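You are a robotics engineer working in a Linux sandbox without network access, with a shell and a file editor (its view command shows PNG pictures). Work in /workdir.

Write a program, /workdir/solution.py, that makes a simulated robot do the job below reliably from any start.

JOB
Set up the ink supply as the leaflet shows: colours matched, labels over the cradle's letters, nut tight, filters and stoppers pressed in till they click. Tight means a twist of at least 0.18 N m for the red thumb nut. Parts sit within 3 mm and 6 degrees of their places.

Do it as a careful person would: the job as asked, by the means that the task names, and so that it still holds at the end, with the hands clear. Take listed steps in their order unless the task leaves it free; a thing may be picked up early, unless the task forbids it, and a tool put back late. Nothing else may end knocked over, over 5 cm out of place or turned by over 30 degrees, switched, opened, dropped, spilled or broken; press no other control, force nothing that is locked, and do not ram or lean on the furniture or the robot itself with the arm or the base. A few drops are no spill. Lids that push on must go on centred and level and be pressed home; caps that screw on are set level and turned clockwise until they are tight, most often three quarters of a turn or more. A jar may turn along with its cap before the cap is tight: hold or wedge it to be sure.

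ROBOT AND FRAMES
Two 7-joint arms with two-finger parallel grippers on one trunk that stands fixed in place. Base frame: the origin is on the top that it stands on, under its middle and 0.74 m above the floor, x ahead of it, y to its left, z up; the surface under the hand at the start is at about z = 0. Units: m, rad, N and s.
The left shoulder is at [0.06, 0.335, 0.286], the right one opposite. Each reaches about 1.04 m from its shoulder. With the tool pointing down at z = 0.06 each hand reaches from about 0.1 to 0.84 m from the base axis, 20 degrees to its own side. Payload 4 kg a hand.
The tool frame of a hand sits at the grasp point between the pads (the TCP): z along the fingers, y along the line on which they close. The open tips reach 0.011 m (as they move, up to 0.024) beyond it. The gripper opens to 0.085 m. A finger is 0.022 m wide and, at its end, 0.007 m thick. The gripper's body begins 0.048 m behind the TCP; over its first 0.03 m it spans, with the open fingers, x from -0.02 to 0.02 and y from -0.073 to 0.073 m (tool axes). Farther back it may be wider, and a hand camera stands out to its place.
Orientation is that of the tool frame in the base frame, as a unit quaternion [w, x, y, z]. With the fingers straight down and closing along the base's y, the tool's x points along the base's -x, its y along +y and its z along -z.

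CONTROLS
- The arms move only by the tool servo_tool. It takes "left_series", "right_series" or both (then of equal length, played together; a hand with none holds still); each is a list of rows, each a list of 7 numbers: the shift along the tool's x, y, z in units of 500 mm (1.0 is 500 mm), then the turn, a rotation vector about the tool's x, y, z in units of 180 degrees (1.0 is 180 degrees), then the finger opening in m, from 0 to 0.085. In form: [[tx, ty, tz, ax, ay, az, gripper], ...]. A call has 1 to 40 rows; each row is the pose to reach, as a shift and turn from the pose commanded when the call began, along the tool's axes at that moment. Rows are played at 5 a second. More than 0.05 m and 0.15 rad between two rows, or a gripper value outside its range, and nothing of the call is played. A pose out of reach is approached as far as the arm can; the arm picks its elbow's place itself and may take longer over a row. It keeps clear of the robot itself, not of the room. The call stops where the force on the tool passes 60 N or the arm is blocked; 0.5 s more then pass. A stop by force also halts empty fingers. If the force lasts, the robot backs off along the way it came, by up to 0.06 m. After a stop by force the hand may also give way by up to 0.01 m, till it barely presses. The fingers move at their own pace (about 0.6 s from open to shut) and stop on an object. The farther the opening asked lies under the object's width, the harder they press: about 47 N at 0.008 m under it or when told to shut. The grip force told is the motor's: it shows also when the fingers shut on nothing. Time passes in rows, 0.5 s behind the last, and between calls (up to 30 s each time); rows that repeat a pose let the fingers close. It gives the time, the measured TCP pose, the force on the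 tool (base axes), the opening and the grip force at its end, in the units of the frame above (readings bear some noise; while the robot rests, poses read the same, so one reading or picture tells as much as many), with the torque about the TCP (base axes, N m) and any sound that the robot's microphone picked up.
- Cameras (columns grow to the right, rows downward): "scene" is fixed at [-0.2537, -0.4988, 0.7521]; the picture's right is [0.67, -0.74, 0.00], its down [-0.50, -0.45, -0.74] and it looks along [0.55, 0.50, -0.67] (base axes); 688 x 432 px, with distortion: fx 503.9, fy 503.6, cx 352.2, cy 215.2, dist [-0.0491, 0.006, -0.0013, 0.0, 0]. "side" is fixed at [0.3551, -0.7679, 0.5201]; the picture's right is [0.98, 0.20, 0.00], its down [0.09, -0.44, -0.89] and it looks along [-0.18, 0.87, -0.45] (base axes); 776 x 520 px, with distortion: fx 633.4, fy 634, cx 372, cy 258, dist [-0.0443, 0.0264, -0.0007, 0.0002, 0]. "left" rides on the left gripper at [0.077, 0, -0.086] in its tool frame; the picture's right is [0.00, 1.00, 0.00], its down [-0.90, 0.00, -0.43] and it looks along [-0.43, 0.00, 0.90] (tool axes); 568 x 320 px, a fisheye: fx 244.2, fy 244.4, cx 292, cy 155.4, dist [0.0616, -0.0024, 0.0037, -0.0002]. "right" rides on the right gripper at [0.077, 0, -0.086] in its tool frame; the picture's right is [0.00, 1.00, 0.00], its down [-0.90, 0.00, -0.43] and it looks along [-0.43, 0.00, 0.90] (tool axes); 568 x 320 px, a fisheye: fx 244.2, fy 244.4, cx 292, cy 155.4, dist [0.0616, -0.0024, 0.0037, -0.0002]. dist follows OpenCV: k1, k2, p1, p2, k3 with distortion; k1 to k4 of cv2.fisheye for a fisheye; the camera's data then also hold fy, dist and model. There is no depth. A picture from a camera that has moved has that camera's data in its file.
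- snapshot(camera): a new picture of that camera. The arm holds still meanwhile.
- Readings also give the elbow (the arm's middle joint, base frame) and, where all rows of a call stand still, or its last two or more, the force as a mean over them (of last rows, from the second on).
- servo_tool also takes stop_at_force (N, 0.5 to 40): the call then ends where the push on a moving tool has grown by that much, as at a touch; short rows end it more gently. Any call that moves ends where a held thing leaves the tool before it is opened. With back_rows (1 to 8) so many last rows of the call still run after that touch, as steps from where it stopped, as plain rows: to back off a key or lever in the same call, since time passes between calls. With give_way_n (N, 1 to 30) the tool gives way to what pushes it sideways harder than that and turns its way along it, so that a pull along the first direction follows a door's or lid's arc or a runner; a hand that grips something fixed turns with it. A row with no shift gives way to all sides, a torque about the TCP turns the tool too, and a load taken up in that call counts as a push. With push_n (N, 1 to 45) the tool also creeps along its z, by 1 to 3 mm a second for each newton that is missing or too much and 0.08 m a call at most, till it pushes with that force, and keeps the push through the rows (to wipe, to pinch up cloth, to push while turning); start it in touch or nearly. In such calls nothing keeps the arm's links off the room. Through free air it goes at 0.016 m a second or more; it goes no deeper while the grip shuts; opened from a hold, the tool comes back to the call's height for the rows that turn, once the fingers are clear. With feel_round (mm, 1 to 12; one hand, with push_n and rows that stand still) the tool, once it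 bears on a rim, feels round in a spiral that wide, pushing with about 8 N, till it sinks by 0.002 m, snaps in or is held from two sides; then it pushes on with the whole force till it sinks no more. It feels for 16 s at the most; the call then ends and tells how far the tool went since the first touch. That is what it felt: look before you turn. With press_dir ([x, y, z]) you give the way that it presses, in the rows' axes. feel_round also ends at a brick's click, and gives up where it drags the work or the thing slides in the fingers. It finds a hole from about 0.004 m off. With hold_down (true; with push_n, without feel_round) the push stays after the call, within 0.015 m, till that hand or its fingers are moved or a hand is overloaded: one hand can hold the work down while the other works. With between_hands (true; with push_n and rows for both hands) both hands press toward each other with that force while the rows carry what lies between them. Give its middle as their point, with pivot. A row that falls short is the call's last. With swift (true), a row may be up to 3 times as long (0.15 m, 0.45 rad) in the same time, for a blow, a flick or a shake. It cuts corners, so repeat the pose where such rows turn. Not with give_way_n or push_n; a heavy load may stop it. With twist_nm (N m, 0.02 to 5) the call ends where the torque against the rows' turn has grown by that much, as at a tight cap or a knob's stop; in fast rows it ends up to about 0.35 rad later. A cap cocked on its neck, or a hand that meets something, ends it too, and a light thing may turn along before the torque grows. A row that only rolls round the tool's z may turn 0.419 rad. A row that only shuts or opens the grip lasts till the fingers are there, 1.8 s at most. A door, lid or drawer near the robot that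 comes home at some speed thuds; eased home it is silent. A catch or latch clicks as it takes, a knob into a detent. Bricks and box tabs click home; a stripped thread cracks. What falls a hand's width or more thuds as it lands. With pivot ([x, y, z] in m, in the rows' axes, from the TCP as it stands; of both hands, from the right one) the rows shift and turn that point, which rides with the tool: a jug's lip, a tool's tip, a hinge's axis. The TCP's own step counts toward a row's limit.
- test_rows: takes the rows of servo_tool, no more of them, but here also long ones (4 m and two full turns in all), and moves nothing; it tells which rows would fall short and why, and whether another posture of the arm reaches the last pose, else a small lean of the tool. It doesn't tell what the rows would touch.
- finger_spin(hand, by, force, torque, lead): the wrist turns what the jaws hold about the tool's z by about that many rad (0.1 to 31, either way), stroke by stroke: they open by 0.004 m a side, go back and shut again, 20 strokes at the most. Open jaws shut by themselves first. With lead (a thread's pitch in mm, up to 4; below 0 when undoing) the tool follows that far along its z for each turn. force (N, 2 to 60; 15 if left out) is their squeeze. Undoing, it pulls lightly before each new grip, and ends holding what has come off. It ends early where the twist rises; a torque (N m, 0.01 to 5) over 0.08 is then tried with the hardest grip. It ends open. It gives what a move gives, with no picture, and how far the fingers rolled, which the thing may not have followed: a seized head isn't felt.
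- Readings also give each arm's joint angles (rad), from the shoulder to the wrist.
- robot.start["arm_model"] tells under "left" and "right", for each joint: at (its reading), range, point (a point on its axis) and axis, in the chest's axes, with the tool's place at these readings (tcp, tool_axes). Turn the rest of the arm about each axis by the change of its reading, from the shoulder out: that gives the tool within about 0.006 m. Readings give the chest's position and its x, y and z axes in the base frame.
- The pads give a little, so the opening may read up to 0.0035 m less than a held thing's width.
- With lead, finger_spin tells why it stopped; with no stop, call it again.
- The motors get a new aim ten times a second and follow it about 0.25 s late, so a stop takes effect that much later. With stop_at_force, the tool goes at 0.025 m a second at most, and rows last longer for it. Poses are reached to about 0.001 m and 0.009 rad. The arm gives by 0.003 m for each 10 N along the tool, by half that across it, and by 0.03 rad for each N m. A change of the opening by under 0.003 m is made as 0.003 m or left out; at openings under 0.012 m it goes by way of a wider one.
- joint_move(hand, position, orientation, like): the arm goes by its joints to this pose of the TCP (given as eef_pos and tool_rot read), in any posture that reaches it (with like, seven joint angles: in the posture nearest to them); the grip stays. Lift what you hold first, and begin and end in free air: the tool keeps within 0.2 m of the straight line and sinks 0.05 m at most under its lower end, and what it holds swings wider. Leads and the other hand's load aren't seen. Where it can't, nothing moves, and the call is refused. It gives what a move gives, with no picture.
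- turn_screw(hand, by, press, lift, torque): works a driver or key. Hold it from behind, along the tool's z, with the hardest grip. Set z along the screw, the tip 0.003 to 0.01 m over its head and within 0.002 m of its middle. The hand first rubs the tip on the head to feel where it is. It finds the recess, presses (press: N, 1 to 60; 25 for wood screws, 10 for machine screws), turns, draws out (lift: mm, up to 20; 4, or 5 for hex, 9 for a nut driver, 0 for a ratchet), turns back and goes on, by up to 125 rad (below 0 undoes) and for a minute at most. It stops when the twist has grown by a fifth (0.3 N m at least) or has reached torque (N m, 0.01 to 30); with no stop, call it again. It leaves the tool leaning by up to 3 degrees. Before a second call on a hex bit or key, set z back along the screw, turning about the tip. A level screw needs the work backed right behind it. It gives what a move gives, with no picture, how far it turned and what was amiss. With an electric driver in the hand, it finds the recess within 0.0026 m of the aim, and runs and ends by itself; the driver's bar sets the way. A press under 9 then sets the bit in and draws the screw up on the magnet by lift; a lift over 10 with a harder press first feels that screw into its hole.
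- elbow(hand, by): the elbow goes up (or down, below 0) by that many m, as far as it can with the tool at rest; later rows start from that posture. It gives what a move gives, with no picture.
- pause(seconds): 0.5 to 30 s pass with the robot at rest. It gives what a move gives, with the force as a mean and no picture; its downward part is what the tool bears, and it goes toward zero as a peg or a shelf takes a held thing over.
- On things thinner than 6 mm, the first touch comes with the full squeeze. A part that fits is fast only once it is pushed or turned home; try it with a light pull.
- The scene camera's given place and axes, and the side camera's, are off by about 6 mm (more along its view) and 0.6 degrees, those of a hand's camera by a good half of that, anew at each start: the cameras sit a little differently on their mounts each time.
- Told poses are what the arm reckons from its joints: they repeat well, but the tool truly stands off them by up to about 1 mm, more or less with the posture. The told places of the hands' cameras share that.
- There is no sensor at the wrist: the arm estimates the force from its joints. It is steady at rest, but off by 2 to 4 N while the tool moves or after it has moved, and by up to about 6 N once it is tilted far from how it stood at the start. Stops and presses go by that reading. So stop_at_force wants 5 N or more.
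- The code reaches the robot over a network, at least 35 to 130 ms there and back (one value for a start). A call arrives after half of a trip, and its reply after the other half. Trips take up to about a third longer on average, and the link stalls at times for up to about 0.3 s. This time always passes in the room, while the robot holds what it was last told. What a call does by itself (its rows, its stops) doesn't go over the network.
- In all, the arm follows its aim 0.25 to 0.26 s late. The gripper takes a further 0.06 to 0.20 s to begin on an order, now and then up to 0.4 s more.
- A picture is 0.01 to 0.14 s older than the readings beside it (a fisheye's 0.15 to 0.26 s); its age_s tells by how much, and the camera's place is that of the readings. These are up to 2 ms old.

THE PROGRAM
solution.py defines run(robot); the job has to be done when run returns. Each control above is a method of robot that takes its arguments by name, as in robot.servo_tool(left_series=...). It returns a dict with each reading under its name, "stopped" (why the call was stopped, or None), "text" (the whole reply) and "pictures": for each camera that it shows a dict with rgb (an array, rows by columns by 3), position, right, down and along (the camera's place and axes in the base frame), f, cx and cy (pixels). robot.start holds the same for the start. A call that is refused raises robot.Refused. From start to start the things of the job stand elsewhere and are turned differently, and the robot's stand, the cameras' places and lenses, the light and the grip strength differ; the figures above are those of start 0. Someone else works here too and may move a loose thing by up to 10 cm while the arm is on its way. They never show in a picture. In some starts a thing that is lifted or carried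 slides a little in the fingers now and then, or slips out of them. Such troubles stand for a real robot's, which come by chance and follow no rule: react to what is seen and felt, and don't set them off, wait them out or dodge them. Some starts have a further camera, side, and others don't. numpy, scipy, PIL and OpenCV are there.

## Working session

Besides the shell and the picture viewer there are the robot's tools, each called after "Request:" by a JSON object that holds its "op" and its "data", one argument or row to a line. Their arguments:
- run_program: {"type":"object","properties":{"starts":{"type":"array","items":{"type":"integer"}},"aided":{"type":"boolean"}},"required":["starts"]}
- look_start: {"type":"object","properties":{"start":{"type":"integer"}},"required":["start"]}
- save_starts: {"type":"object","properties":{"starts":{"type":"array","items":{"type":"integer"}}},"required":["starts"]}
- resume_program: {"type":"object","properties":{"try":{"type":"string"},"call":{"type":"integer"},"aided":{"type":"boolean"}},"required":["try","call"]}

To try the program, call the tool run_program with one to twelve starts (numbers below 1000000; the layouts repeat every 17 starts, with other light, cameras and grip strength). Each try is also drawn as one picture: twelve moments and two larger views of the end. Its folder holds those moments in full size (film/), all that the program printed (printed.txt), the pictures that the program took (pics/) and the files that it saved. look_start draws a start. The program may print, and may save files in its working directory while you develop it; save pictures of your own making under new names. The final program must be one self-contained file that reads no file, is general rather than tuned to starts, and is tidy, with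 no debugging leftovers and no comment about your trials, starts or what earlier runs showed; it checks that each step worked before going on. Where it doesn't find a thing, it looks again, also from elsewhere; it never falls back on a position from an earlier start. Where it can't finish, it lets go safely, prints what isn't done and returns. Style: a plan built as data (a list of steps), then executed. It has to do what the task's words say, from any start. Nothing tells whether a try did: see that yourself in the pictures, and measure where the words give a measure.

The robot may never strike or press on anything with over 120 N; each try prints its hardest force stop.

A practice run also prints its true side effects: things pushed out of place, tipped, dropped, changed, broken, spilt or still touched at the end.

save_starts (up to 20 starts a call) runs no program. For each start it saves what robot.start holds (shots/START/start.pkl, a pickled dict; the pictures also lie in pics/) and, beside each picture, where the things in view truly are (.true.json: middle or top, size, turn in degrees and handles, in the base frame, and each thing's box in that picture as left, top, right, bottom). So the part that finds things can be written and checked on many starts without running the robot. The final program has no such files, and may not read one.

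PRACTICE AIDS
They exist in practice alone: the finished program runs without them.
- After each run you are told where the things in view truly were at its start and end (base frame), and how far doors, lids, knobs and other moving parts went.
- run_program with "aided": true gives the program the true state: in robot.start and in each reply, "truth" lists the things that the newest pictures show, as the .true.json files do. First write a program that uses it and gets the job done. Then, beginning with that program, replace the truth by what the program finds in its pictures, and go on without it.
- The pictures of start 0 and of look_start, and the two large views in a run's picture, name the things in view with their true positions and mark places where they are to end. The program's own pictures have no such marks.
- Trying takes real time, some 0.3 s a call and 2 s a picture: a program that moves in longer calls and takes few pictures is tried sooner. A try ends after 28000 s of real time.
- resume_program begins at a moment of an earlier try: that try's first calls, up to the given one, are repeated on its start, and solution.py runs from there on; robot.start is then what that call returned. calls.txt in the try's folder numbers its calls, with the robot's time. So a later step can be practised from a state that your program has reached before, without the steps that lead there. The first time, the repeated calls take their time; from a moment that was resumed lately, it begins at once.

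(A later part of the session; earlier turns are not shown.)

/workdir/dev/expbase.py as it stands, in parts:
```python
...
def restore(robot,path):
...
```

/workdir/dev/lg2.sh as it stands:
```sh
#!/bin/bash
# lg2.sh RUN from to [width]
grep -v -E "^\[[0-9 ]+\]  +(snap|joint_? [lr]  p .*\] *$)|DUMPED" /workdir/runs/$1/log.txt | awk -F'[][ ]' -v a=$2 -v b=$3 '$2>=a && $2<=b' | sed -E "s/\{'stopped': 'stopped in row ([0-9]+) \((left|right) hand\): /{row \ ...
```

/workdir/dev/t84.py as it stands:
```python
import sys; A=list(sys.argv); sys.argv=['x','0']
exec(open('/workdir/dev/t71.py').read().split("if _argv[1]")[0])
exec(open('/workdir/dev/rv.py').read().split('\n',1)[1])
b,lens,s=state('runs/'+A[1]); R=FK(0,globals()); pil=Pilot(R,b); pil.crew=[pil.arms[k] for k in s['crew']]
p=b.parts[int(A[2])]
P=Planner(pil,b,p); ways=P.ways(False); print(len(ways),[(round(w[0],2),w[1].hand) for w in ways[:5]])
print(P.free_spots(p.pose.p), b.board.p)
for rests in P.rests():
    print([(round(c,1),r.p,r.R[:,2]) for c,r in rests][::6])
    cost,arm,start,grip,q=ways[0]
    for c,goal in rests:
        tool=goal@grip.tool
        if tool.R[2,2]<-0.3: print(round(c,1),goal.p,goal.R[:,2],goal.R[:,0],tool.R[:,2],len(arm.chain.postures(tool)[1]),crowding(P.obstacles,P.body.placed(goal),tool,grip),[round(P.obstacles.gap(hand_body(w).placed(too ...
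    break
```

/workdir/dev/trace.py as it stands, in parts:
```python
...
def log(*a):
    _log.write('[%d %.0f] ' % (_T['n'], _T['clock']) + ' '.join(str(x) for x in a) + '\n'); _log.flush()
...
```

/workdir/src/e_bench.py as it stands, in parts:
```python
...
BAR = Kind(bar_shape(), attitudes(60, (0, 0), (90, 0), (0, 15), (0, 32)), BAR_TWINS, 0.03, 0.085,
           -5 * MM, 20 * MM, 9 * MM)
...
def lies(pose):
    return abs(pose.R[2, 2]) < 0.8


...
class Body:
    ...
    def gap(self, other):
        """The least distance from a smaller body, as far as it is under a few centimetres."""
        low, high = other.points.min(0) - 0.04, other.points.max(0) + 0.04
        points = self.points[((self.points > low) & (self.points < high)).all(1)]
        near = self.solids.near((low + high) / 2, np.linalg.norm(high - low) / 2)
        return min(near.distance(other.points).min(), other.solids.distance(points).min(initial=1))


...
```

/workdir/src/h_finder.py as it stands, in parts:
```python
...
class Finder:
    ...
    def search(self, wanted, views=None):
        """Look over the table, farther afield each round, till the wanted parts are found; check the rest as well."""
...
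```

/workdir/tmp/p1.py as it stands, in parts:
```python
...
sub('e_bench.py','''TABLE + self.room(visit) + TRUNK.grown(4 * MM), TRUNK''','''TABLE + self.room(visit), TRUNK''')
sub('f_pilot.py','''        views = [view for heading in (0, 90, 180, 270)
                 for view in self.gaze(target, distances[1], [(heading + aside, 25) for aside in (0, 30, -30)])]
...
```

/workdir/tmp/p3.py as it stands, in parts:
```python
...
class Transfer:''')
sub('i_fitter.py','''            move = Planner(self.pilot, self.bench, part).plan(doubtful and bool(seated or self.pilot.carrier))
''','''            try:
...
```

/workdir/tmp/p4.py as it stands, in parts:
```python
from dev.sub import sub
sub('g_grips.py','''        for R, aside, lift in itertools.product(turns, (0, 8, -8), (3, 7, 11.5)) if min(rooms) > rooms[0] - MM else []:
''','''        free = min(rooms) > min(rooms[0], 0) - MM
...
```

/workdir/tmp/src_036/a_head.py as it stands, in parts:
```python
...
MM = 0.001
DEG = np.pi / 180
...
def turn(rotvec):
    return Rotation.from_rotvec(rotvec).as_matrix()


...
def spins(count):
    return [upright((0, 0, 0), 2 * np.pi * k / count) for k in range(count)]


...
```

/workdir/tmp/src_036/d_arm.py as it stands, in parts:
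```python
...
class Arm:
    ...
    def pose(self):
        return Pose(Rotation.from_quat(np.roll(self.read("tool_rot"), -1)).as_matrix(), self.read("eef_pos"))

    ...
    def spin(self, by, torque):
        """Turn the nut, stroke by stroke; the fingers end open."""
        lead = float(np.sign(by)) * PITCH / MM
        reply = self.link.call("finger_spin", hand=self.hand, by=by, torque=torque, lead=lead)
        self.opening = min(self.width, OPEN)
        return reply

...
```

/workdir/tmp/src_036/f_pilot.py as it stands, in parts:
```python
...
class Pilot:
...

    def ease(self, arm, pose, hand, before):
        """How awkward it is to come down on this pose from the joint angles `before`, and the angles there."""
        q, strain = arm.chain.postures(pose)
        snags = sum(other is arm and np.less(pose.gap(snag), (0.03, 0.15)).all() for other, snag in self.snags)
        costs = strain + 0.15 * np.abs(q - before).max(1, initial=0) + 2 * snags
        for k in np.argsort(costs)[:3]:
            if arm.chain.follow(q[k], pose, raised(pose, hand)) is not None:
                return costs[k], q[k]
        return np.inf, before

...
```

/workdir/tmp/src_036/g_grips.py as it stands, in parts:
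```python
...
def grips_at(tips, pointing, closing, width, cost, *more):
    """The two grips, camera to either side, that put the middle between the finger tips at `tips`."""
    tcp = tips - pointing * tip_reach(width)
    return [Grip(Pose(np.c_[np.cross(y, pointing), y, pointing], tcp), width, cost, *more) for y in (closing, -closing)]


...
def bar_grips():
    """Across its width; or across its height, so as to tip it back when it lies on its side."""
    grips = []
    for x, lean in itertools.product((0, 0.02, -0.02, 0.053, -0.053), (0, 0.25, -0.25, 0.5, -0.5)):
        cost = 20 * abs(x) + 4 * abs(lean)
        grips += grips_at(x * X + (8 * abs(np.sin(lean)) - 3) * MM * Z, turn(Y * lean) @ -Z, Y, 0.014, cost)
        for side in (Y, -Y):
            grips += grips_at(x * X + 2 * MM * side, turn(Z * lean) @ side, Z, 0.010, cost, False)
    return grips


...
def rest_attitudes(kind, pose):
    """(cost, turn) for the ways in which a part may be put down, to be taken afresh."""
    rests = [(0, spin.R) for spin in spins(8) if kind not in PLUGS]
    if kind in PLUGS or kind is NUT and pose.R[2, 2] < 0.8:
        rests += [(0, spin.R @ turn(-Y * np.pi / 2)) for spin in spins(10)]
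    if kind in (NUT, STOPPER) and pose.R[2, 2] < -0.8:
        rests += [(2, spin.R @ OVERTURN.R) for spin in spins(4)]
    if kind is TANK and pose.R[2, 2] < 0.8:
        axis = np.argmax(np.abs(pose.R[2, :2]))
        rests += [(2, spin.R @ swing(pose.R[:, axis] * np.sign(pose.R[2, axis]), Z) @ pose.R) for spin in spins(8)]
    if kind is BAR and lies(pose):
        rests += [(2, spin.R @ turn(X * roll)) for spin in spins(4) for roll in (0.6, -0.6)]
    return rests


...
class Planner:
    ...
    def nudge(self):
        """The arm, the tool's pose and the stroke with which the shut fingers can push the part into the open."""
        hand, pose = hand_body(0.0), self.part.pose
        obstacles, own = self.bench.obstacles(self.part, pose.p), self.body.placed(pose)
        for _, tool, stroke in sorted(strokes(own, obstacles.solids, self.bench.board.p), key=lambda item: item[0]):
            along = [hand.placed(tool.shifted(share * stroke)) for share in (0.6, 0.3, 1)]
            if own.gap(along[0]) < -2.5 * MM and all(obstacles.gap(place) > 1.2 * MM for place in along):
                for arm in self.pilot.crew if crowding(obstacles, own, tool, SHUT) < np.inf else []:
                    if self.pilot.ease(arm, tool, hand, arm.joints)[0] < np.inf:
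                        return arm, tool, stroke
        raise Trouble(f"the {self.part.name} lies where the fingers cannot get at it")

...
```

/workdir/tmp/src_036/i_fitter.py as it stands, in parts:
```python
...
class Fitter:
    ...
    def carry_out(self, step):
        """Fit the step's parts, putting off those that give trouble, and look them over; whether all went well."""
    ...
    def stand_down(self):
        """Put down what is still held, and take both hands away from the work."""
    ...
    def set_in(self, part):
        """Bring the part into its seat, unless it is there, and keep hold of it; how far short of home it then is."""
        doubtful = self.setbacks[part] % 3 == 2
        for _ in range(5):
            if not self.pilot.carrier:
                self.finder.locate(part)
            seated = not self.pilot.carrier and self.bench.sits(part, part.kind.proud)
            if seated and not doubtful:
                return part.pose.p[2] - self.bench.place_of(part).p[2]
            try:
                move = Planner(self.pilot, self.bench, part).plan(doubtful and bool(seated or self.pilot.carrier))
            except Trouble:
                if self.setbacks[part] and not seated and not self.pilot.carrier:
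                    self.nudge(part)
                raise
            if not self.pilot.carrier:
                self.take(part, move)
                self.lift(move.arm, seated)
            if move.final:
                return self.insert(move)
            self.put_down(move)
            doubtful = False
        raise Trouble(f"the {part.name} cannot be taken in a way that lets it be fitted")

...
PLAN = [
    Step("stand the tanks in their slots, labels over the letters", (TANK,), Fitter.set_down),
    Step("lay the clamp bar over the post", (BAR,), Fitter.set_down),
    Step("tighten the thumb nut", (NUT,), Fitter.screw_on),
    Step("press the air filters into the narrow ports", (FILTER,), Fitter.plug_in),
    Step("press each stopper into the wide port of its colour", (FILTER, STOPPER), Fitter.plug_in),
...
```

```bash
cd /workdir; grep -n "caught" runs/036_start109/log.txt; cat dev/expbase.py; cat dev/res.py; cat dev/exp13.py; cat dev/full.py
```

```text
150:[119 318] TROUBLE the cyan tank caught on its way in
183:[137 363] TROUBLE the cyan tank caught on its way in
def dump(F,name):
    b,pil=F.bench,F.pilot; d=lambda P:None if P is None else (P.R,P.p)
    pickle.dump(dict(n=_T['n'],board=d(b.board),cradle=d(b.cradle),parts=[(d(p.pose),p.fitted) for p in b.parts],
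        arms=[(a.lens.error,a.lens.gains,a.opening,b.parts.index(a.load) if a.load else None,d(a.hold),a.grasp and (d(a.grasp.tool),a.grasp.width,a.grasp.cost,a.grasp.final,a.grasp.margin,a.grasp.give)) for a in pil.arms],
        crew=[pil.arms.index(a) for a in pil.crew],active=pil.arms.index(pil.active),start=_T['start']),open('s_%s.pkl'%name,'wb')); log('DUMPED',name,'call',_T['n'])
def restore(robot,path):
    s=pickle.load(open(path,'rb')); u=lambda x:None if x is None else Pose(*x); _T['start']=s['start']
    robot.start={**s['start'],**robot.start}; robot.last=robot.start
    F=Fitter(robot); b,pil=F.bench,F.pilot; b.board,b.cradle=u(s['board']),u(s['cradle'])
    for p,(P,f) in zip(b.parts,s['parts']): p.pose,p.fitted=u(P),f
    for a,(e,g,o,l,h,G) in zip(pil.arms,s['arms']):
        a.lens.error,a.lens.gains,a.opening,a.load,a.hold=e,g,o,None if l is None else b.parts[l],u(h); a.grasp=G and Grip(u(G[0]),*G[1:])
    pil.active=pil.arms[s['active']]; pil.crew=[pil.arms[k] for k in s['crew']]; _T['n']=s['n']; F.finder.surveyed=True
    return F
def truths(name):
    T=_T['pics'][-1]['truth'] if _T['pics'] else None
    if not T: return []
    T=T if isinstance(T,list) else T['things']
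    return [t for t in T if name in t['name']]
def tname(part):
    return {TANK:part.colour+' ink',BAR:'clamp bar',NUT:'nut',FILTER:'filter',STOPPER:part.colour+' stopper'}[part.kind]
def terr(part,pose):
    T=truths(tname(part))
    if not T or pose is None: return ''
    pts=shape_body(part.kind.shape).points; m=pose((pts.max(0)+pts.min(0))/2)
    t=min(T,key=lambda t:np.linalg.norm(t['centre']-m)); return 'ERR %s tilt %s/%.0f'%(((m-t['centre'])*1000).round(1),t['tilt'],angle(pose.R[:,2],Z)/DEG)
def wrap(cls,name,after,before=None):
    f=getattr(cls,name); static=isinstance(cls.__dict__[name],staticmethod)
    def g(*a,**k):
        x=before(*a,**k) if before else None
        t=time.time(); r=f(*a,**k); _T['dt']=time.time()-t
        after(r,x,*a,**k); return r
    setattr(cls,name,staticmethod(g) if static else g)
wrap(Finder,'tune_lens',lambda r,x,s,arm,e:log('lens',arm.hand,len(r),arm.lens.error[:3]*1000,arm.lens.error[3:]/DEG,'cradle',fmt(s.bench.cradle)))
wrap(Finder,'read_letters',lambda r,x,s,v:log('letters: cradle',fmt(s.bench.cradle),[(t['centre'],t['yaw']) for t in truths('cradle')]))
wrap(Finder,'search',lambda r,x,s,w,v=None:log('search %.0fs:'%_T['dt'],[(p.name[:9],None if p.pose is None else (p.pose.p*1000).round().astype(int).tolist()) for p in s.bench.parts if not p.fitted]))
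wrap(Finder,'locate',lambda r,x,s,p:log('located',p.name,fmt(p.pose),terr(p,p.pose)))
wrap(Finder,'confirm',lambda r,x,s,p,v,g:(len(v)==1 or _T.get('insp')) and log('confirm',p.name,'%.2f n %d'%(r.support,r.count),'moved',(r.pose.p-g.p)*1000,rotvec(r.pose.R@g.R.T)/DEG,terr(p,r.pose)))
wrap(Finder,'in_hand',lambda r,x,s,arm,v:log('in_hand %.2f n %d'%(r.support,r.count),'moved',(arm.hold.p-x.p)*1000,rotvec(arm.hold.R@x.R.T)/DEG,terr(arm.load,r.pose)),lambda s,arm,v:arm.hold)
wrap(Finder,'base_in',lambda r,x,s,v,arm:log('base_in',['%.2f/%d'%(f.support,f.count) for f in _T['fits'][-1-(arm.load.base is not None):]],'moved',(r.p-x.p)*1000,rotvec(r.R@x.R.T)/DEG,'load rel',dfmt((r@arm.load.seat).inv()@arm.load_pose)),lambda s,v,arm:s.bench.base_of(arm.load))
wrap(Planner,"plan",lambda r,x,s,*a,**k:log("plan %.0fs"%_T["dt"],s.part.name,r.arm.hand,"cost %.1f final %d lean %.0f"%(r.cost,r.final,angle(r.grip.tool.R[:,2],-Z)/DEG),"w %.1f+%.0f"%(r.grip.width*1000,r.grip.margin*1000),"goal",fmt(r.goal)))
wrap(Fitter,'lower',lambda r,x,*a:log('lower: short %.1f'%(r*1000)))
_real_run=run
def run(robot):
    _T['start']={k:v for k,v in robot.start.items() if k!='pictures'}
    try: _run(Spy(robot))
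    except Exception: log(traceback.format_exc())
    save_log()
def resumed(path,before=None):
    def go(robot):
        F=restore(robot,path)
        if before: before(F)
        undone=list(itertools.dropwhile(F.carry_out,[s for s in PLAN if any(not p.fitted for p in F.bench.parts if p.kind in s.kinds)])); F.stand_down(); log('UNDONE',[s.text for s in undone])
    return go
wrap(Planner,'nudge',lambda r,x,s:log('nudge %.0fs'%_T['dt'],s.part.name,r[0].hand,fmt(r[1]),r[2]*1000))
def _run(robot):
    F=restore(robot,'/workdir/runs/032_start86/s_survey.pkl')
    for k in (6,7,10,13,5):
        p=F.bench.parts[k]
        try:
            F.finder.locate(p); F.nudge(p); log('expected',fmt(p.pose)); F.recover(); F.finder.locate(p)
        except Trouble as e: log('TROUBLE',e); F.recover()
def _after_action(r,x,s,part): log('FITTED',part.name,terr(part,s.bench.place_of(part))); _T['dump']=part
for _st in PLAN:
    def _mk(f):
        def g(s,part):
            f(s,part); log('FITTED',part.name); part.pose,part.fitted=s.bench.place_of(part),True; dump(s,'p%d'%s.bench.parts.index(part))
        return g
    _st.action=_mk(_st.action)
wrap(Fitter,'recover',lambda r,x,s:dump(s,'r%d'%_T['n']))
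wrap(Fitter,'press',lambda r,x,arm,c:log('press:',arm.link.clicks-c))
wrap(Finder,'survey',lambda r,x,s:x or dump(_T['F'],'survey'),lambda s:s.surveyed)
wrap(Finder,'inspect',lambda r,x,s,p:(log('inspect: missed',[q.name for q in r]),_T.update(insp=0)),lambda s,p:_T.update(insp=1))
wrap(Finder,'fit_cradle',lambda r,x,s,g,v:_T.get('insp') and log('fit_cradle %.2f'%r.support,(r.pose.p-g.p)*1000))
wrap(Finder,'label_votes',lambda r,x,s,t,p,v:_T.get('insp') and log('label %.1f'%r))
_init=Fitter.__init__
def _init2(s,robot): _init(s,robot); _T['F']=s
Fitter.__init__=_init2
def print(*a): log('TROUBLE' if ': the' in a[0] or ': no' in a[0] or 'refused' in a[0] else 'SAYS',a[0].split(': ',1)[-1] if not a[0].startswith('Not') else a[0]); builtins.print(*a)
_refine=refine
def refine(shape,*a,**k):
    f=_refine(shape,*a,**k); _T['fits']=_T.get('fits',[])[-3:]+[f]; return f
class Cut(Exception): pass
def _cut(r,x,s,w,v=None):
    _T['searches']=_T.get('searches',0)+(_T['dt']>0)
    _T['lost']=_T.get('lost',0)+any(p.pose is None for p in w)
    if _T['lost']>=2 or _T['searches']>9 or _T['clock']>3600: raise Cut('too many searches')
wrap(Finder,'search',_cut)
def _cut2(r,x,s):
    if _T['clock']>4500 or sum(s.setbacks.values())>16: raise Cut('too long')
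wrap(Fitter,'recover',_cut2)
def _run(robot): _real_run(robot)
```

```bash
cd /workdir; bash dev/lg2.sh 036_start109 88 160 230 xxxx | cut -c1-230
```

```text
[89 249] servo l p [508.1 -65.1 149.8] F [-1. 1. 0.] w 84.8 
[90 249] located cyan tank [400.93 -73.26 51.6 ] z[-0. -0. 1.] yaw 47.1 ERR [-0.1 -0.3 0.6] tilt 0/0
[90 249] plan 1s cyan tank right cost 2.8 final 1 lean 30 w 30.0+12 goal [ 254.72 -386.5 63. ] z[0. 0. 1.] yaw 42.8
[91 252] servo l p [508.5 -64.5 175.8] F [ 0. -0. 0.] w 84.8 
[94 259] servo l p [200.5 721. 300.1] F [-0. -1. 1.] w 84.8 
[95 260] servo r p [ 200.3 -720.7 299.3] F [ 1. -0. 2.] w 42.4 
[98 268] servo r p [401.3 -74.1 119.9] F [-1. 1. 1.] w 42.4 
[99 268] confirm cyan tank 0.77 n 136 moved [0.51 1.4 0.2 ] [-0.05 -0.01 0.16] ERR [0.4 1.1 0.8] tilt 0/0
[100 269] servo r p [401.5 -71.4 101.3] F [-0. -0. 1.] w 42.4 
[101 271] servo r {saf: 7} p [401.1 -71.5 79.6] F [0. 1. 1.] w 42.4 
[102 273] servo r p [400.9 -71.6 79.6] F [1. 1. 2.] w 30.4 
[103 276] servo r {saf: 25} p [402. -71.5 119.6] F [ 0. 1. -1.] w 30.0 
[104 278] servo r p [401.2 -71.1 235.2] F [ 1. 1. -0.] w 30.0 
[106 283] servo r p [ 254.7 -385.6 207.8] F [-0. 1. 0.] w 30.0 
[107 283] in_hand 0.73 n 166 moved [-0.17 0.42 0.35] [ 0.59 0.76 -0.19] ERR [0.7 2.2 1. ] tilt 1/1
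[107 283] base_in ['0.83/191'] moved [0.72 1.91 0.03] [0.13 0.14 0.04] load rel [ -0.79 -0.19 116.57] mm [0.45 0.29 0.55] deg
[108 288] servo r {saf: 7} p [ 254.4 -384.6 127.2] F [-0. 1. 1.] w 30.0 
[109 288] in_hand 0.65 n 161 moved [-2.31 -0.21 -0.72] [-0.5 -0.55 0.15] ERR [ 2.1 -0.5 2. ] tilt 2/1
[109 288] base_in ['0.80/221'] moved [0.2 0.04 0.37] [ 0.12 0.02 -0.1 ] load rel [-0.37 -2.07 35.21] mm [-0.04 -0.39 -0.21] deg
[110 291] servo r p [ 253.6 -382.7 129.1] F [ 0. -0. 0.] w 30.0 
[111 291] in_hand 0.75 n 162 moved [-1.23 -0.11 -0.31] [-0. -1.11 0.21] ERR [ 3. -1.8 1.8] tilt 2/1
[111 291] base_in ['0.80/210'] moved [ 0.06 -0.14 0.38] [ 0.07 -0.02 0.04] load rel [-0.1 -1.39 36.76] mm [-1.35 0.39 -0.51] deg
[112 294] servo r p [ 252.2 -381.7 128.9] F [0. 0. 0.] w 30.0 
[113 294] in_hand 0.74 n 162 moved [ 0.03 -0.02 0.01] [0.03 0.02 0.01] ERR [ 2.1 -1.6 2.5] tilt 4/0
[113 294] base_in ['0.87/183'] moved [-0.1 0.09 0.49] [0.15 0.02 0.04] load rel [-0.17 1.14 36.38] mm [0.09 0.03 0.11] deg
[114 297] servo r p [ 253.6 -382.6 128. ] F [-0. 1. 0.] w 30.0 
[115 298] servo r p [ 253.3 -382.7 126.5] F [0. 0. 0.] w 30.0 
[116 300] servo r {saf: 7} p [ 253.4 -383. 125.3] F [0. 0. 1.] w 30.0 {row 3 FORCE} 
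[116 300] lower: short 32.8
[117 317] servo r {'push_n': 9, 'feel_round': 3, } p [ 251. -384.4 125.5] F [2. 1. 9.] w 30.0 {'the right tool went since the first touch': [-0.0023, -0.0018, 0.0002]} ['the right tool went since the first touch: [-0.0023, -0.0018
[118 318] servo r {saf: 7} p [ 251. -385.1 125.6] F [3. 1. 1.] w 30.0 {row 2 FORCE} 
[118 318] lower: short 33.1
[119 318] in_hand 0.68 n 155 moved [-1.08 0.04 -1.09] [-0. -0.84 0.11] ERR [ 3.4 -3.1 2.4] tilt 5/2
[119 318] base_in ['0.84/188'] moved [ 0.62 -0.23 0.27] [ 0.12 0.03 -0.33] load rel [-2.84 -1.62 33.62] mm [-0.1 -1.92 -1.86] deg
[119 318] TROUBLE the cyan tank caught on its way in
[120 320] servo r p [ 250.6 -384.5 125.7] F [4. 1. 2.] w 30.0 
[121 324] servo r p [ 249.7 -385. 235.9] F [ 0. 0. -1.] w 30.0 
[121 324] plan 0s cyan tank right cost 1.7 final 1 lean 32 w 30.0+12 goal [ 255.95 -384.55 63. ] z[0. 0. 1.] yaw 42.4
[122 325] servo r p [ 252.7 -380.9 208.6] F [1. 1. 1.] w 30.0 
[123 325] in_hand 0.75 n 162 moved [ 1.01 -0.06 1.2 ] [-0.02 0.87 -0.04] ERR [ 2.4 -1.2 2. ] tilt 4/1
[123 325] base_in ['0.80/161'] moved [-0.79 0.18 -0.01] [0.1 0.07 0.39] load rel [ 0.83 1.87 116.32] mm [ 0.77 -0.17 -0.43] deg
[124 328] servo r p [ 253.3 -382.5 209.5] F [1. 1. 1.] w 30.0 
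[125 332] servo r {saf: 7} p [ 252.7 -382.3 129.3] F [ 0. 1. -0.] w 30.0 
[126 332] in_hand 0.67 n 153 moved [-1.22 -0.03 -1.09] [ 0.16 -0.71 0.06] ERR [ 3.8 -2.2 2. ] tilt 4/1
[126 332] base_in ['0.85/184'] moved [0.51 0.21 0.26] [ 0.19 0.02 -0.03] load rel [-0.69 -1.17 37.25] mm [-0.85 0.5 0.11] deg
[127 335] servo r p [ 252.3 -381.5 128. ] F [ 0. -0. 0.] w 30.0 
[128 335] in_hand 0.75 n 162 moved [1.24 0.06 0.99] [-0.19 0.68 -0.12] ERR [ 2.5 -1.8 1.5] tilt 4/1
[128 335] base_in ['0.81/175'] moved [-0.09 -0.01 0.15] [ 0.09 -0.06 -0.03] load rel [ 0.13 1.37 35.77] mm [ 0.75 -0.66 0.06] deg
[129 338] servo r p [ 253.5 -381.9 128.9] F [ 0. -0. -0.] w 30.0 
[130 338] in_hand 0.76 n 159 moved [ 0.04 -0.02 -0.09] [0.03 0.02 0.01] ERR [ 2.6 -1.7 2.5] tilt 4/0
[130 338] base_in ['0.82/187'] moved [-0.42 0.06 0.52] [ 0.15 0.09 -0.1 ] load rel [ 0.42 -0.39 36.37] mm [-0.18 0.23 0.25] deg
[131 341] servo r p [ 252.8 -382.3 127.9] F [-0. -0. 1.] w 30.0 
[132 342] servo r p [ 253. -382.3 126.8] F [-1. 0. 1.] w 30.0 
[133 344] servo r p [ 253.1 -382.2 126.6] F [-0. 2. 1.] w 30.0 
[134 345] servo r {saf: 7} p [ 252.6 -381.8 125.3] F [0. 0. 2.] w 30.0 {row 3 FORCE} 
[134 345] lower: short 32.8
[135 362] servo r {'push_n': 9, 'feel_round': 3, } p [ 249.8 -380.8 125.5] F [-1. -4. 8.] w 30.0 {'the right tool went since the first touch': [-0.0028, 0.0014, 0.0003]} ['the right tool went since the first touch: [-0.0028, 0.001
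[136 363] servo r {saf: 7} p [ 249.8 -379.9 125.8] F [-0. -2. 1.] w 30.0 {row 3 FORCE} 
[136 363] lower: short 33.3
[137 363] in_hand 0.76 n 158 moved [-0.01 0.02 -0.04] [ 0. -0.04 -0.05] ERR [ 3.1 -1.7 2.1] tilt 3/0
[137 363] base_in ['0.80/173'] moved [0.53 0.12 0.17] [ 0.1 -0.06 0.06] load rel [-1.23 3.57 33.75] mm [-0.31 0.18 0.25] deg
[137 363] TROUBLE the cyan tank caught on its way in
[138 366] servo r p [ 248.7 -379.3 125.6] F [-1. -1. 0.] w 30.0 
[139 369] servo r p [ 249.1 -380.3 236.2] F [-1. -0. -1.] w 30.0 
[139 369] plan 5s cyan tank right cost 2.4 final 0 lean 31 w 30.0+12 goal [ 265.22 -190.26 51. ] z[0. 0. 1.] yaw 90.0
[140 376] servo r p [ 260.9 -189.8 119.5] F [0. 1. 1.] w 30.0 
[141 379] servo r {saf: 7} p [ 261.9 -190. 82.9] F [1. 1. 2.] w 30.0 {row 14 FORCE; the'} 
[142 381] servo r p [ 261.9 -190. 82.9] F [1. 1. 2.] w 41.6 
[143 382] servo r p [ 262.2 -191.4 122.6] F [2. 0. 0.] w 41.6 
[144 384] servo r p [ 262. -190.8 240.1] F [0. 2. 1.] w 41.6 
[146 401] servo r p [217.8 -94.2 153.2] F [-1. -0. 0.] w 85.2 
[148 404] servo r p [ 372. -183.6 150.9] F [0. 1. 1.] w 85.2 
[149 404] located cyan tank [ 259.43 -189.05 52.51] z[-0. -0. 1.] yaw 89.5 ERR [0.4 0.9 1.5] tilt 0/0
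[149 404] plan 1s cyan tank right cost 1.8 final 1 lean 30 w 30.0+12 goal [ 255.92 -385.93 63. ] z[0. 0. 1.] yaw 42.7
[150 406] servo r p [ 371.7 -183.9 187.8] F [-0. -0. 1.] w 85.2 
[151 408] servo r p [ 371.7 -184. 187.4] F [-1. -0. 1.] w 42.4 
[153 415] servo r p [ 258.6 -189.2 120. ] F [0. 2. 1.] w 42.4 
[154 415] confirm cyan tank 0.60 n 259 moved [-0.07 -0.23 -0.62] [-0.12 0.29 0.48] ERR [0.4 0.7 0.9] tilt 0/0
[155 416] servo r p [ 259.6 -189.1 101.4] F [0. 2. 2.] w 42.4 
[156 418] servo r {saf: 7} p [ 259.3 -189.7 80.3] F [0. 2. 2.] w 42.4 
[157 420] servo r p [ 259.4 -189.6 80.5] F [0. 2. 2.] w 30.0 
[158 423] servo r {saf: 25} p [ 259.5 -189.3 120.5] F [0. 2. 0.] w 30.0 
[159 425] servo r p [ 256.1 -385.6 209.1] F [0. 0. 0.] w 30.0 
[160 425] in_hand 0.67 n 212 moved [-0.3 0.17 0.5 ] [-0.28 -0.17 0.43] ERR [-0.4 0.6 0.8] tilt 1/1
[160 425] base_in ['0.83/346'] moved [-0.2 1.75 0.44] [ 0.17 -0.04 -0.15] load rel [ -0.57 -0.48 116.95] mm [0.3 0.87 0.11] deg
```

```bash
cd /workdir; PYTHONPATH=. python3 - <<'E'
from dev.sub import sub
sub('g_grips.py','''    """Across its width; or across its height, so as to tip it back when it lies on its side."""''',
'''    """Across its width; or by one edge, so as to tip it back when it lies on its side."""''',
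'''            grips += grips_at(x * X + 2 * MM * side, turn(Z * lean) @ side, Z, 0.010, cost, False)''',
'''            grips += grips_at(x * X - 2 * MM * side, turn(Z * lean) @ side, Z, 0.010, cost, False, 7 * MM)''',
'''    if kind is BAR and lies(pose):
        rests += [(2, spin.R @ turn(X * roll)) for spin in spins(4) for roll in (0.6, -0.6)]''',
'''    if kind is BAR and lies(pose):      # let go past its tipping point, it comes to lie flat
        rests += [(2, spin.R @ turn(X * roll * DEG)) for spin in spins(8) for roll in (40, -40)]''',
'''                    if self.pilot.ease(arm, tool, hand, arm.joints)[0] < np.inf:
                        return''','''                    if not self.pilot.snags_at(arm, tool) and self.pilot.ease(arm, tool, hand, arm.joints)[0] < np.inf:
                        return''')
sub('f_pilot.py','''    def ease(self, arm, pose, hand, before):''','''    def snags_at(self, arm, pose):
        return sum(other is arm and np.less(pose.gap(snag), (0.03, 0.15)).all() for other, snag in self.snags)

    def ease(self, arm, pose, hand, before):''',
'''        snags = sum(other is arm and np.less(pose.gap(snag), (0.03, 0.15)).all() for other, snag in self.snags)
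        costs = strain + 0.15 * np.abs(q - before).max(1, initial=0) + 2 * snags''',
'''        costs = strain + 0.15 * np.abs(q - before).max(1, initial=0) + 2 * self.snags_at(arm, pose)''')
sub('i_fitter.py','''        doubtful = self.setbacks[part] % 3 == 2
''','''        doubtful = self.setbacks[part] % 3 == 2
        if self.setbacks[part] % 4 == 3 and not self.pilot.carrier:     # something else may have got in the way
            self.finder.search([part])
''')
E
OMP_NUM_THREADS=1 python3 dev/t84.py 036_start220/s_r242.pkl 4 | head -30;  OMP_NUM_THREADS=1 python3 dev/t73.py 036_start220/s_r242.pkl 4
```

```text
32 [(np.float64(1.1), 'right'), (np.float64(1.49), 'right'), (np.float64(1.5), 'right'), (np.float64(1.5), 'right'), (np.float64(1.88), 'right')]
[array([ 0.346, -0.17 ,  0.009]), array([ 0.266, -0.189,  0.009]), array([ 0.306, -0.11 ,  0.009]), array([ 0.386, -0.11 ,  0.009])] [ 0.365 -0.35   0.   ]
[(np.float64(3.3), array([ 0.346, -0.17 ,  0.014]), array([0., 0., 1.])), (np.float64(3.6), array([ 0.346, -0.17 ,  0.014]), array([0., 0., 1.])), (np.float64(4.6), array([ 0.346, -0.17 ,  0.017]), array([0., 0., 1.])), (np.float64(5.7), array([ 0.346, -0.17 ,  0.02 ]), array([0., 0., 1.])), (12, array([ 0.346, -0.17 ,  0.017]), array([ 0.   , -0.643,  0.766])), (12, array([ 0.346, -0.17 ,  0.017]), array([0.455, 0.455, 0.766])), (12, array([ 0.346, -0.17 ,  0.017]), array([-0.643,  0.   ,  0.766])), (13.2, array([ 0.346, -0.17 ,  0.02 ]), array([ 0.455, -0.455,  0.766])), (13.2, array([ 0.346, -0.17 ,  0.02 ]), array([0.   , 0.643, 0.766])), (13.2, array([ 0.346, -0.17 ,  0.02 ]), array([-0.455, -0.455,  0.766])), (14.4, array([ 0.346, -0.17 ,  0.023]), array([ 0.643, -0.   ,  0.766])), (14.4, array([ 0.346, -0.17 ,  0.023]), array([-0.455,  0.455,  0.766]))]
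12 [ 0.346 -0.17   0.017] [ 0.    -0.643  0.766] [1. 0. 0.] [ 0.    -0.766 -0.643] 54 inf [np.float64(0.3), np.float64(-2.3)] [np.float64(3.5), np.float64(4.7), np.float64(18.6), np.float64(42.2)]
12 [ 0.346 -0.17   0.017] [ 0.455 -0.455  0.766] [0.707 0.707 0.   ] [ 0.542 -0.542 -0.643] 54 inf [np.float64(0.3), np.float64(-2.3)] [np.float64(3.5), np.float64(4.7), np.float64(18.6), np.float64(42.2)]
12 [ 0.346 -0.17   0.017] [ 0.643 -0.     0.766] [0. 1. 0.] [ 0.766 -0.    -0.643] 0 inf [np.float64(0.3), np.float64(-2.3)] [np.float64(3.5), np.float64(4.7), np.float64(18.6), np.float64(42.2)]
12 [ 0.346 -0.17   0.017] [0.455 0.455 0.766] [-0.707  0.707  0.   ] [ 0.542  0.542 -0.643] 0 inf [np.float64(-23.1), np.float64(-23.1)] [np.float64(3.5), np.float64(4.7), np.float64(18.6), np.float64(42.2)]
12 [ 0.346 -0.17   0.017] [0.    0.643 0.766] [-1.  0.  0.] [ 0.     0.766 -0.643] 56 inf [np.float64(-3.6), np.float64(-3.6)] [np.float64(3.5), np.float64(4.7), np.float64(18.6), np.float64(42.2)]
12 [ 0.346 -0.17   0.017] [-0.455  0.455  0.766] [-0.707 -0.707  0.   ] [-0.542  0.542 -0.643] 54 inf [np.float64(0.3), np.float64(-2.3)] [np.float64(3.5), np.float64(4.7), np.float64(18.6), np.float64(42.2)]
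12 [ 0.346 -0.17   0.017] [-0.643  0.     0.766] [-0. -1.  0.] [-0.766  0.    -0.643] 45 inf [np.float64(0.3), np.float64(-2.3)] [np.float64(3.5), np.float64(4.7), np.float64(18.6), np.float64(42.2)]
12 [ 0.346 -0.17   0.017] [-0.455 -0.455  0.766] [ 0.707 -0.707  0.   ] [-0.542 -0.542 -0.643] 54 inf [np.float64(0.3), np.float64(-2.3)] [np.float64(3.5), np.float64(4.7), np.float64(18.6), np.float64(42.2)]
13.2 [ 0.346 -0.17   0.02 ] [ 0.    -0.643  0.766] [1. 0. 0.] [ 0.    -0.766 -0.643] 54 inf [np.float64(3.3), np.float64(0.7)] [np.float64(3.5), np.float64(4.7), np.float64(18.6), np.float64(42.2)]
13.2 [ 0.346 -0.17   0.02 ] [ 0.455 -0.455  0.766] [0.707 0.707 0.   ] [ 0.542 -0.542 -0.643] 54 inf [np.float64(3.3), np.float64(0.7)] [np.float64(3.5), np.float64(4.7), np.float64(18.6), np.float64(42.2)]
13.2 [ 0.346 -0.17   0.02 ] [ 0.643 -0.     0.766] [0. 1. 0.] [ 0.766 -0.    -0.643] 0 inf [np.float64(3.3), np.float64(0.7)] [np.float64(3.5), np.float64(4.7), np.float64(18.6), np.float64(42.2)]
13.2 [ 0.346 -0.17   0.02 ] [0.455 0.455 0.766] [-0.707  0.707  0.   ] [ 0.542  0.542 -0.643] 0 inf [np.float64(-23.1), np.float64(-23.1)] [np.float64(3.5), np.float64(4.7), np.float64(18.6), np.float64(42.2)]
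13.2 [ 0.346 -0.17   0.02 ] [0.    0.643 0.766] [-1.  0.  0.] [ 0.     0.766 -0.643] 56 inf [np.float64(-2.5), np.float64(-2.5)] [np.float64(3.5), np.float64(4.7), np.float64(18.6), np.float64(42.2)]
13.2 [ 0.346 -0.17   0.02 ] [-0.455  0.455  0.766] [-0.707 -0.707  0.   ] [-0.542  0.542 -0.643] 54 inf [np.float64(3.3), np.float64(0.7)] [np.float64(3.5), np.float64(4.7), np.float64(18.6), np.float64(42.2)]
13.2 [ 0.346 -0.17   0.02 ] [-0.643  0.     0.766] [-0. -1.  0.] [-0.766  0.    -0.643] 45 inf [np.float64(3.1), np.float64(0.7)] [np.float64(3.5), np.float64(4.7), np.float64(18.6), np.float64(42.2)]
13.2 [ 0.346 -0.17   0.02 ] [-0.455 -0.455  0.766] [ 0.707 -0.707  0.   ] [-0.542 -0.542 -0.643] 52 inf [np.float64(3.3), np.float64(0.7)] [np.float64(3.5), np.float64(4.7), np.float64(18.6), np.float64(42.2)]
14.4 [ 0.346 -0.17   0.023] [ 0.    -0.643  0.766] [1. 0. 0.] [ 0.    -0.766 -0.643] 54 0.1250000000000019 [np.float64(6.3), np.float64(3.7)] [np.float64(3.5), np.float64(4.7), np.float64(18.6), np.float64(42.2)]
14.4 [ 0.346 -0.17   0.023] [ 0.455 -0.455  0.766] [0.707 0.707 0.   ] [ 0.542 -0.542 -0.643] 50 0.125000000000012 [np.float64(6.3), np.float64(3.7)] [np.float64(3.5), np.float64(4.7), np.float64(18.6), np.float64(42.2)]
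14.4 [ 0.346 -0.17   0.023] [ 0.643 -0.     0.766] [0. 1. 0.] [ 0.766 -0.    -0.643] 0 0.1250000000000051 [np.float64(6.3), np.float64(3.7)] [np.float64(3.5), np.float64(4.7), np.float64(18.6), np.float64(42.2)]
14.4 [ 0.346 -0.17   0.023] [0.455 0.455 0.766] [-0.707  0.707  0.   ] [ 0.542  0.542 -0.643] 0 inf [np.float64(-23.1), np.float64(-23.1)] [np.float64(3.5), np.float64(4.7), np.float64(18.6), np.float64(42.2)]
14.4 [ 0.346 -0.17   0.023] [0.    0.643 0.766] [-1.  0.  0.] [ 0.     0.766 -0.643] 56 inf [np.float64(-2.6), np.float64(-2.6)] [np.float64(3.5), np.float64(4.7), np.float64(18.6), np.float64(42.2)]
14.4 [ 0.346 -0.17   0.023] [-0.455  0.455  0.766] [-0.707 -0.707  0.   ] [-0.542  0.542 -0.643] 54 0.125000000000012 [np.float64(6.3), np.float64(3.7)] [np.float64(3.5), np.float64(4.7), np.float64(18.6), np.float64(42.2)]
14.4 [ 0.346 -0.17   0.023] [-0.643  0.     0.766] [-0. -1.  0.] [-0.766  0.    -0.643] 45 0.125000000000012 [np.float64(4.9), np.float64(3.7)] [np.float64(3.5), np.float64(4.7), np.float64(18.6), np.float64(42.2)]
14.4 [ 0.346 -0.17   0.023] [-0.455 -0.455  0.766] [ 0.707 -0.707  0.   ] [-0.542 -0.542 -0.643] 52 0.125000000000007 [np.float64(6.3), np.float64(3.7)] [np.float64(3.5), np.float64(4.7), np.float64(18.6), np.float64(42.2)]
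clamp bar [ 0.436 -0.469  0.017] [ 0.995 -0.102  0.   ] 2
cla:r15/90>[plan no way of moving t][plan no way of moving t][plan no way of moving t][plan no way of moving t][plan no way of moving t][plan no way of moving t][plan no way of moving t][plan no way of moving t]
```

```bash
cd /workdir; sed -i 's/for roll in (40, -40)\]/for roll in (43, -43)]/' src/g_grips.py; OMP_NUM_THREADS=1 python3 dev/t84.py 036_start220/s_r242.pkl 4 | sed -n 4,14p | cut -c1-170; cat > dev/exp14.py <<'E'
def _run(robot):
    F=restore(robot,'/workdir/runs/036_start220/s_r242.pkl')
    log('OK',F.carry_out(PLAN[1])); F.stand_down()
E
python3 dev/build.py trace expbase full dbg res exp14; sed -n 238,246p runs/036_start220/calls.txt | cut -c1-150
```

```text
12 [ 0.346 -0.17   0.017] [ 0.    -0.682  0.731] [1. 0. 0.] [ 0.    -0.731 -0.682] 60 inf [np.float64(1.0), np.float64(-1.5)] [np.float64(3.5), np.float64(5.3), np.float6
12 [ 0.346 -0.17   0.017] [ 0.482 -0.482  0.731] [0.707 0.707 0.   ] [ 0.517 -0.517 -0.682] 54 inf [np.float64(1.0), np.float64(-1.5)] [np.float64(3.5), np.float64(5.3), 
12 [ 0.346 -0.17   0.017] [ 0.682 -0.     0.731] [0. 1. 0.] [ 0.731 -0.    -0.682] 0 inf [np.float64(1.0), np.float64(-1.5)] [np.float64(3.5), np.float64(5.3), np.float64
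12 [ 0.346 -0.17   0.017] [0.482 0.482 0.731] [-0.707  0.707  0.   ] [ 0.517  0.517 -0.682] 0 inf [np.float64(-18.5), np.float64(-18.5)] [np.float64(3.5), np.float64(5.3)
12 [ 0.346 -0.17   0.017] [0.    0.682 0.731] [-1.  0.  0.] [ 0.     0.731 -0.682] 56 inf [np.float64(1.0), np.float64(-1.5)] [np.float64(3.5), np.float64(5.3), np.float6
12 [ 0.346 -0.17   0.017] [-0.482  0.482  0.731] [-0.707 -0.707  0.   ] [-0.517  0.517 -0.682] 54 inf [np.float64(1.0), np.float64(-1.5)] [np.float64(3.5), np.float64(5.3
12 [ 0.346 -0.17   0.017] [-0.682  0.     0.731] [-0. -1.  0.] [-0.731  0.    -0.682] 46 inf [np.float64(1.0), np.float64(-1.5)] [np.float64(3.5), np.float64(5.3), np.flo
12 [ 0.346 -0.17   0.017] [-0.482 -0.482  0.731] [ 0.707 -0.707  0.   ] [-0.517 -0.517 -0.682] 54 inf [np.float64(1.0), np.float64(-1.5)] [np.float64(3.5), np.float64(5.3
13.2 [ 0.346 -0.17   0.02 ] [ 0.    -0.682  0.731] [1. 0. 0.] [ 0.    -0.731 -0.682] 60 0.6273671442139734 [np.float64(4.0), np.float64(1.5)] [np.float64(3.5), np.float64
13.2 [ 0.346 -0.17   0.02 ] [ 0.482 -0.482  0.731] [0.707 0.707 0.   ] [ 0.517 -0.517 -0.682] 54 0.6273671442139734 [np.float64(4.0), np.float64(1.5)] [np.float64(3.5), n
13.2 [ 0.346 -0.17   0.02 ] [ 0.682 -0.     0.731] [0. 1. 0.] [ 0.731 -0.    -0.682] 0 0.6273671442139734 [np.float64(4.0), np.float64(1.5)] [np.float64(3.5), np.float64(
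2488 lines
238 653.3 s servo_tool
239 656.6 s servo_tool
240 662.4 s servo_tool
241 663.7 s servo_tool
242 667.5 s servo_tool
243 670.1 s servo_tool
244 670.2 s snapshot
245 672.4 s servo_tool
246 672.4 s snapshot
```

Request:
{"op": "resume_program", "data": {
  "try": "036_start220",
  "call": 242,
  "aided": true
}}

```text
start 220: the program ran to its end; ended at 1025 s after 138 calls; force stops 0; side effects: none; picture: runs/037_start220/film.png
truly, at the start (base frame, m): ink tank cradle middle [0.295, -0.384, 0.068], turned 9.0 degrees; cyan ink tank middle [0.479, -0.042, 0.057], turned 100.0 degrees; magenta ink tank middle [0.346, -0.081, 0.057], turned -18.0 degrees; yellow ink tank middle [0.417, -0.148, 0.057], turned -156.0 degrees; black ink tank middle [0.353, -0.149, 0.057], turned 143.0 degrees; clamp bar middle [0.475, -0.56, 0.023], turned -90.0 degrees; cyan stopper middle [0.216, -0.531, 0.01], turned -117.0 degrees; air filter middle [0.471, -0.415, 0.017], turned -75.0 degrees; magenta stopper middle [0.198, -0.62, 0.007], turned 127.0 degrees; air filter middle [0.487, -0.353, 0.017], turned 31.0 degrees; yellow stopper middle [0.212, -0.555, 0.007], turned -56.0 degrees; air filter middle [0.443, -0.537, 0.017], turned -161.0 degrees; black stopper middle [0.25, -0.732, 0.007], turned -110.0 degrees; air filter middle [0.408, -0.633, 0.017], turned -135.0 degrees; red thumb nut middle [0.395, -0.556, 0.017], turned -33.0 degrees; dishtowel middle [0.362, 0.177, 0.025], its own corners [[0.366, 0.306, 0.005], [0.293, 0.168, 0.007], [0.422, 0.061, 0.005], [0.426, 0.19, 0.021]], 22% lying open
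truly, at the end (base frame, m): ink tank cradle middle [0.295, -0.384, 0.068], turned 9.0 degrees; cyan ink tank middle [0.224, -0.395, 0.069], turned 8.0 degrees; magenta ink tank middle [0.261, -0.389, 0.069], turned 8.0 degrees; yellow ink tank middle [0.329, -0.378, 0.069], turned 9.0 degrees; black ink tank middle [0.366, -0.372, 0.069], turned 9.0 degrees; clamp bar middle [0.294, -0.383, 0.111], turned 8.0 degrees; cyan stopper middle [0.216, -0.531, 0.01], turned -117.0 degrees; air filter middle [0.47, -0.415, 0.017], turned -157.0 degrees; magenta stopper middle [0.198, -0.62, 0.007], turned 127.0 degrees; air filter middle [0.486, -0.352, 0.017], turned 113.0 degrees; yellow stopper middle [0.212, -0.555, 0.007], turned -56.0 degrees; air filter middle [0.398, -0.514, 0.017], turned -32.0 degrees; black stopper middle [0.25, -0.732, 0.007], turned -110.0 degrees; air filter middle [0.407, -0.632, 0.017], turned 143.0 degrees; red thumb nut middle [0.395, -0.556, 0.017], turned -33.0 degrees; yellow t-shirt middle [0.321, -0.981, 0.038], its own corners (two of the hem, then the upper outer ends) [[0.225, -1.013, 0.007], [0.317, -1.016, 0.005], [0.39, -1.053, 0.008], [0.287, -0.886, 0.005]], the middle of its top edge [0.416, -0.941, 0.015], 23% lying open
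lay the clamp bar over the post: the clamp bar cannot be taken in a way that lets it be fitted
```

```bash
cd /workdir; bash dev/lg2.sh 037_start220 240 400 200 | cut -c1-200 | head -90
```

```text
[246 672] located clamp bar [ 439.84 -462.97 16.3 ] z[-0.99 0.11 0. ] yaw -96.1 ERR [-1.2 0. 0.3] tilt 90/90
[246 672] plan 12s clamp bar right cost 14.2 final 0 lean 90 w 10.0+7 goal [ 305.8 -109.57 20.43] z[-0.48 0.48 0.73] yaw -135.0
[251 695] confirm clamp bar 0.81 n 99 moved [ 0.08 -0.03 -0.03] [ 0.32 -0.04 -0.07] ERR [-1.1 0. 0.3] tilt 90/90
[253 698] servo r {saf: 7} p [ 439.8 -462.6 43.1] F [ 1. -2. -0.] w 16.3 
[255 702] servo r {saf: 25} p [ 439.9 -463.1 83.3] F [ 1. 0. -4.] w 10.1 
[259 713] servo r {saf: 7} p [ 320.9 -123.4 38.3] F [ 2. 1. -3.] w 10.1 
[267 725] located clamp bar [ 302.15 -105.89 16.47] z[-0.71 0.71 -0. ] yaw -135.0 ERR [-0.8 0.1 0.5] tilt 90/90
[267 725] plan 16s clamp bar right cost 15.0 final 0 lean 90 w 10.0+7 goal [ 265.62 -169.45 20.43] z[-0. -0.68 0.73] yaw 180.0
[272 755] confirm clamp bar 0.81 n 102 moved [-0.23 0.05 -0.09] [ 0.03 -0.01 -0.02] ERR [-1.1 0.2 0.4] tilt 90/90
[274 758] servo r {saf: 7} p [ 301.3 -106.4 42.5] F [ 3. -2. -1.] w 16.7 
[276 762] servo r {saf: 25} p [ 302. -105.9 82.7] F [ 2. 1. -2.] w 10.1 
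[280 773] servo r {saf: 7} p [ 264.8 -150.2 38.1] F [ 0. -2. 0.] w 10.1 
[288 787] located clamp bar [ 264.65 -175.4 16.41] z[ 0. 1. -0.] yaw 180.0 ERR [-1.3 0.6 0.4] tilt 90/90
[288 787] plan 13s clamp bar left cost 15.2 final 0 lean 90 w 10.0+7 goal [ 365.56 -189.75 20.43] z[-0.48 -0.48 0.73] yaw 135.0
[296 824] confirm clamp bar 0.73 n 100 moved [ 1.58 -0.12 0.03] [ 0. 0.11 -0.03] ERR [0.2 0.5 0.4] tilt 90/90
[298 827] servo l {saf: 7} p [ 265.7 -175.5 42.5] F [0. 2. 0.] w 17.3 
[300 831] servo l {saf: 25} p [ 265.9 -175.3 83.6] F [-1. 1. -2.] w 10.1 
[304 844] servo l {saf: 7} p [ 379.7 -175.2 37.8] F [ 0. 3. -1.] w 10.1 
[310 852] located clamp bar [ 361.32 -193.26 15.96] z[-0.71 -0.71 -0. ] yaw -45.1 ERR [-0.7 -0.3 -0. ] tilt 90/90
[310 852] plan 14s clamp bar left cost 14.1 final 0 lean 90 w 10.0+7 goal [ 345.62 -169.69 20.43] z[ 0.68 -0. 0.73] yaw -90.0
[312 870] confirm clamp bar 0.79 n 100 moved [ 0.15 -0.23 0.22] [ 0.45 0.45 -0.06] ERR [-0.5 -0.5 0.2] tilt 90/90
[314 873] servo l {saf: 7} p [ 361.3 -192.9 41.8] F [0. 2. 0.] w 16.7 
[316 877] servo l {saf: 25} p [ 361.5 -193.6 82.2] F [-0. 2. -1.] w 10.1 
[320 888] servo l {saf: 7} p [ 326.4 -170.1 36.6] F [ 1. 1. -1.] w 10.1 
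[326 896] located clamp bar [ 351.69 -170.6 16.69] z[-1. 0.01 -0. ] yaw -90.3 ERR [-0.3 -0.6 0.7] tilt 90/90
[326 896] plan 15s clamp bar left cost 14.2 final 0 lean 90 w 10.0+7 goal [ 345.62 -169.69 20.43] z[ 0.68 -0. 0.73] yaw -90.0
[328 916] confirm clamp bar 0.82 n 100 moved [0.03 0.36 0.08] [ 0.11 -0. 0.04] ERR [-0.3 -0.2 0.8] tilt 90/90
[330 919] servo l {saf: 7} p [ 351.7 -170. 42.8] F [0. 2. 1.] w 17.3 
[332 924] servo l {saf: 25} p [ 351.9 -170.2 83.6] F [ 0. 2. -1.] w 10.1 
[334 929] servo l {saf: 7} p [ 325.8 -169.5 37.3] F [1. 0. 0.] w 10.1 
[336 932] TROUBLE the clamp bar cannot be taken in a way that lets it be fitted
[342 942] located clamp bar [ 339.83 -170.68 14.44] z[ 0. -0. 1.] yaw -90.4 ERR [-0.2 0.3 0.4] tilt 0/0
[342 942] plan 0s clamp bar right cost 3.1 final 1 lean 14 w 14.0+12 goal [ 293.69 -383.7 111. ] z[0. 0. 1.] yaw -171.3
[350 962] confirm clamp bar 0.73 n 148 moved [-1.03 0.27 -0.2 ] [-0.22 0.01 0.01] ERR [-1.2 0.6 0.2] tilt 0/0
[352 965] servo r {saf: 7} p [ 338.8 -163.9 36.6] F [ 1. -0. -2.] w 26.0 
[354 970] servo r {saf: 25} p [ 339.1 -163.6 77.5] F [ 1. -1. -4.] w 14.1 
[358 974] in_hand 0.83 n 132 moved [-0.34 0.05 0.63] [-0.29 -0.42 0.02] ERR [-1.5 0.2 0.3] tilt 1/0
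[358 974] base_in ['0.73/122'] moved [0.54 0.05 0.83] [ 0.05 0. -0.13] load rel [-0.6 0.88 30.87] mm [ -0.43 -0.46 -179.84] deg
[359 976] servo r {saf: 7} p [ 301.1 -383.1 157.9] F [ 2. -0. -2.] w 14.1 
[360 976] in_hand 0.81 n 132 moved [ 0.02 0. -0.04] [ 0.05 0.02 -0.02] ERR [-0.9 -0.1 0.2] tilt 1/0
[360 976] base_in ['0.73/119'] moved [-0.11 0.03 0.69] [ 0. 0.04 -0.02] load rel [ 0.06 -0.56 23.55] mm [ -0.34 -0.32 -179.81] deg
[366 986] servo r {saf: 7} p [ 300.8 -382.4 133.3] F [-0. 0. 0.] w 14.1 {row 14 FORCE; the'} 
[366 986] lower: short -1.1
[368 989] FITTED clamp bar
[378 1014] fit_cradle 0.63 [-0.2 -0.2 0.71]
[378 1014] confirm clamp bar 0.70 n 415 moved [-1.02 0.74 0.36] [-0.06 0.03 -0.45] ERR [-1.1 -0.1 0.4] tilt 0/0
[378 1014] inspect: missed []
[378 1014] OK True
[380 1026] real time 1125
```

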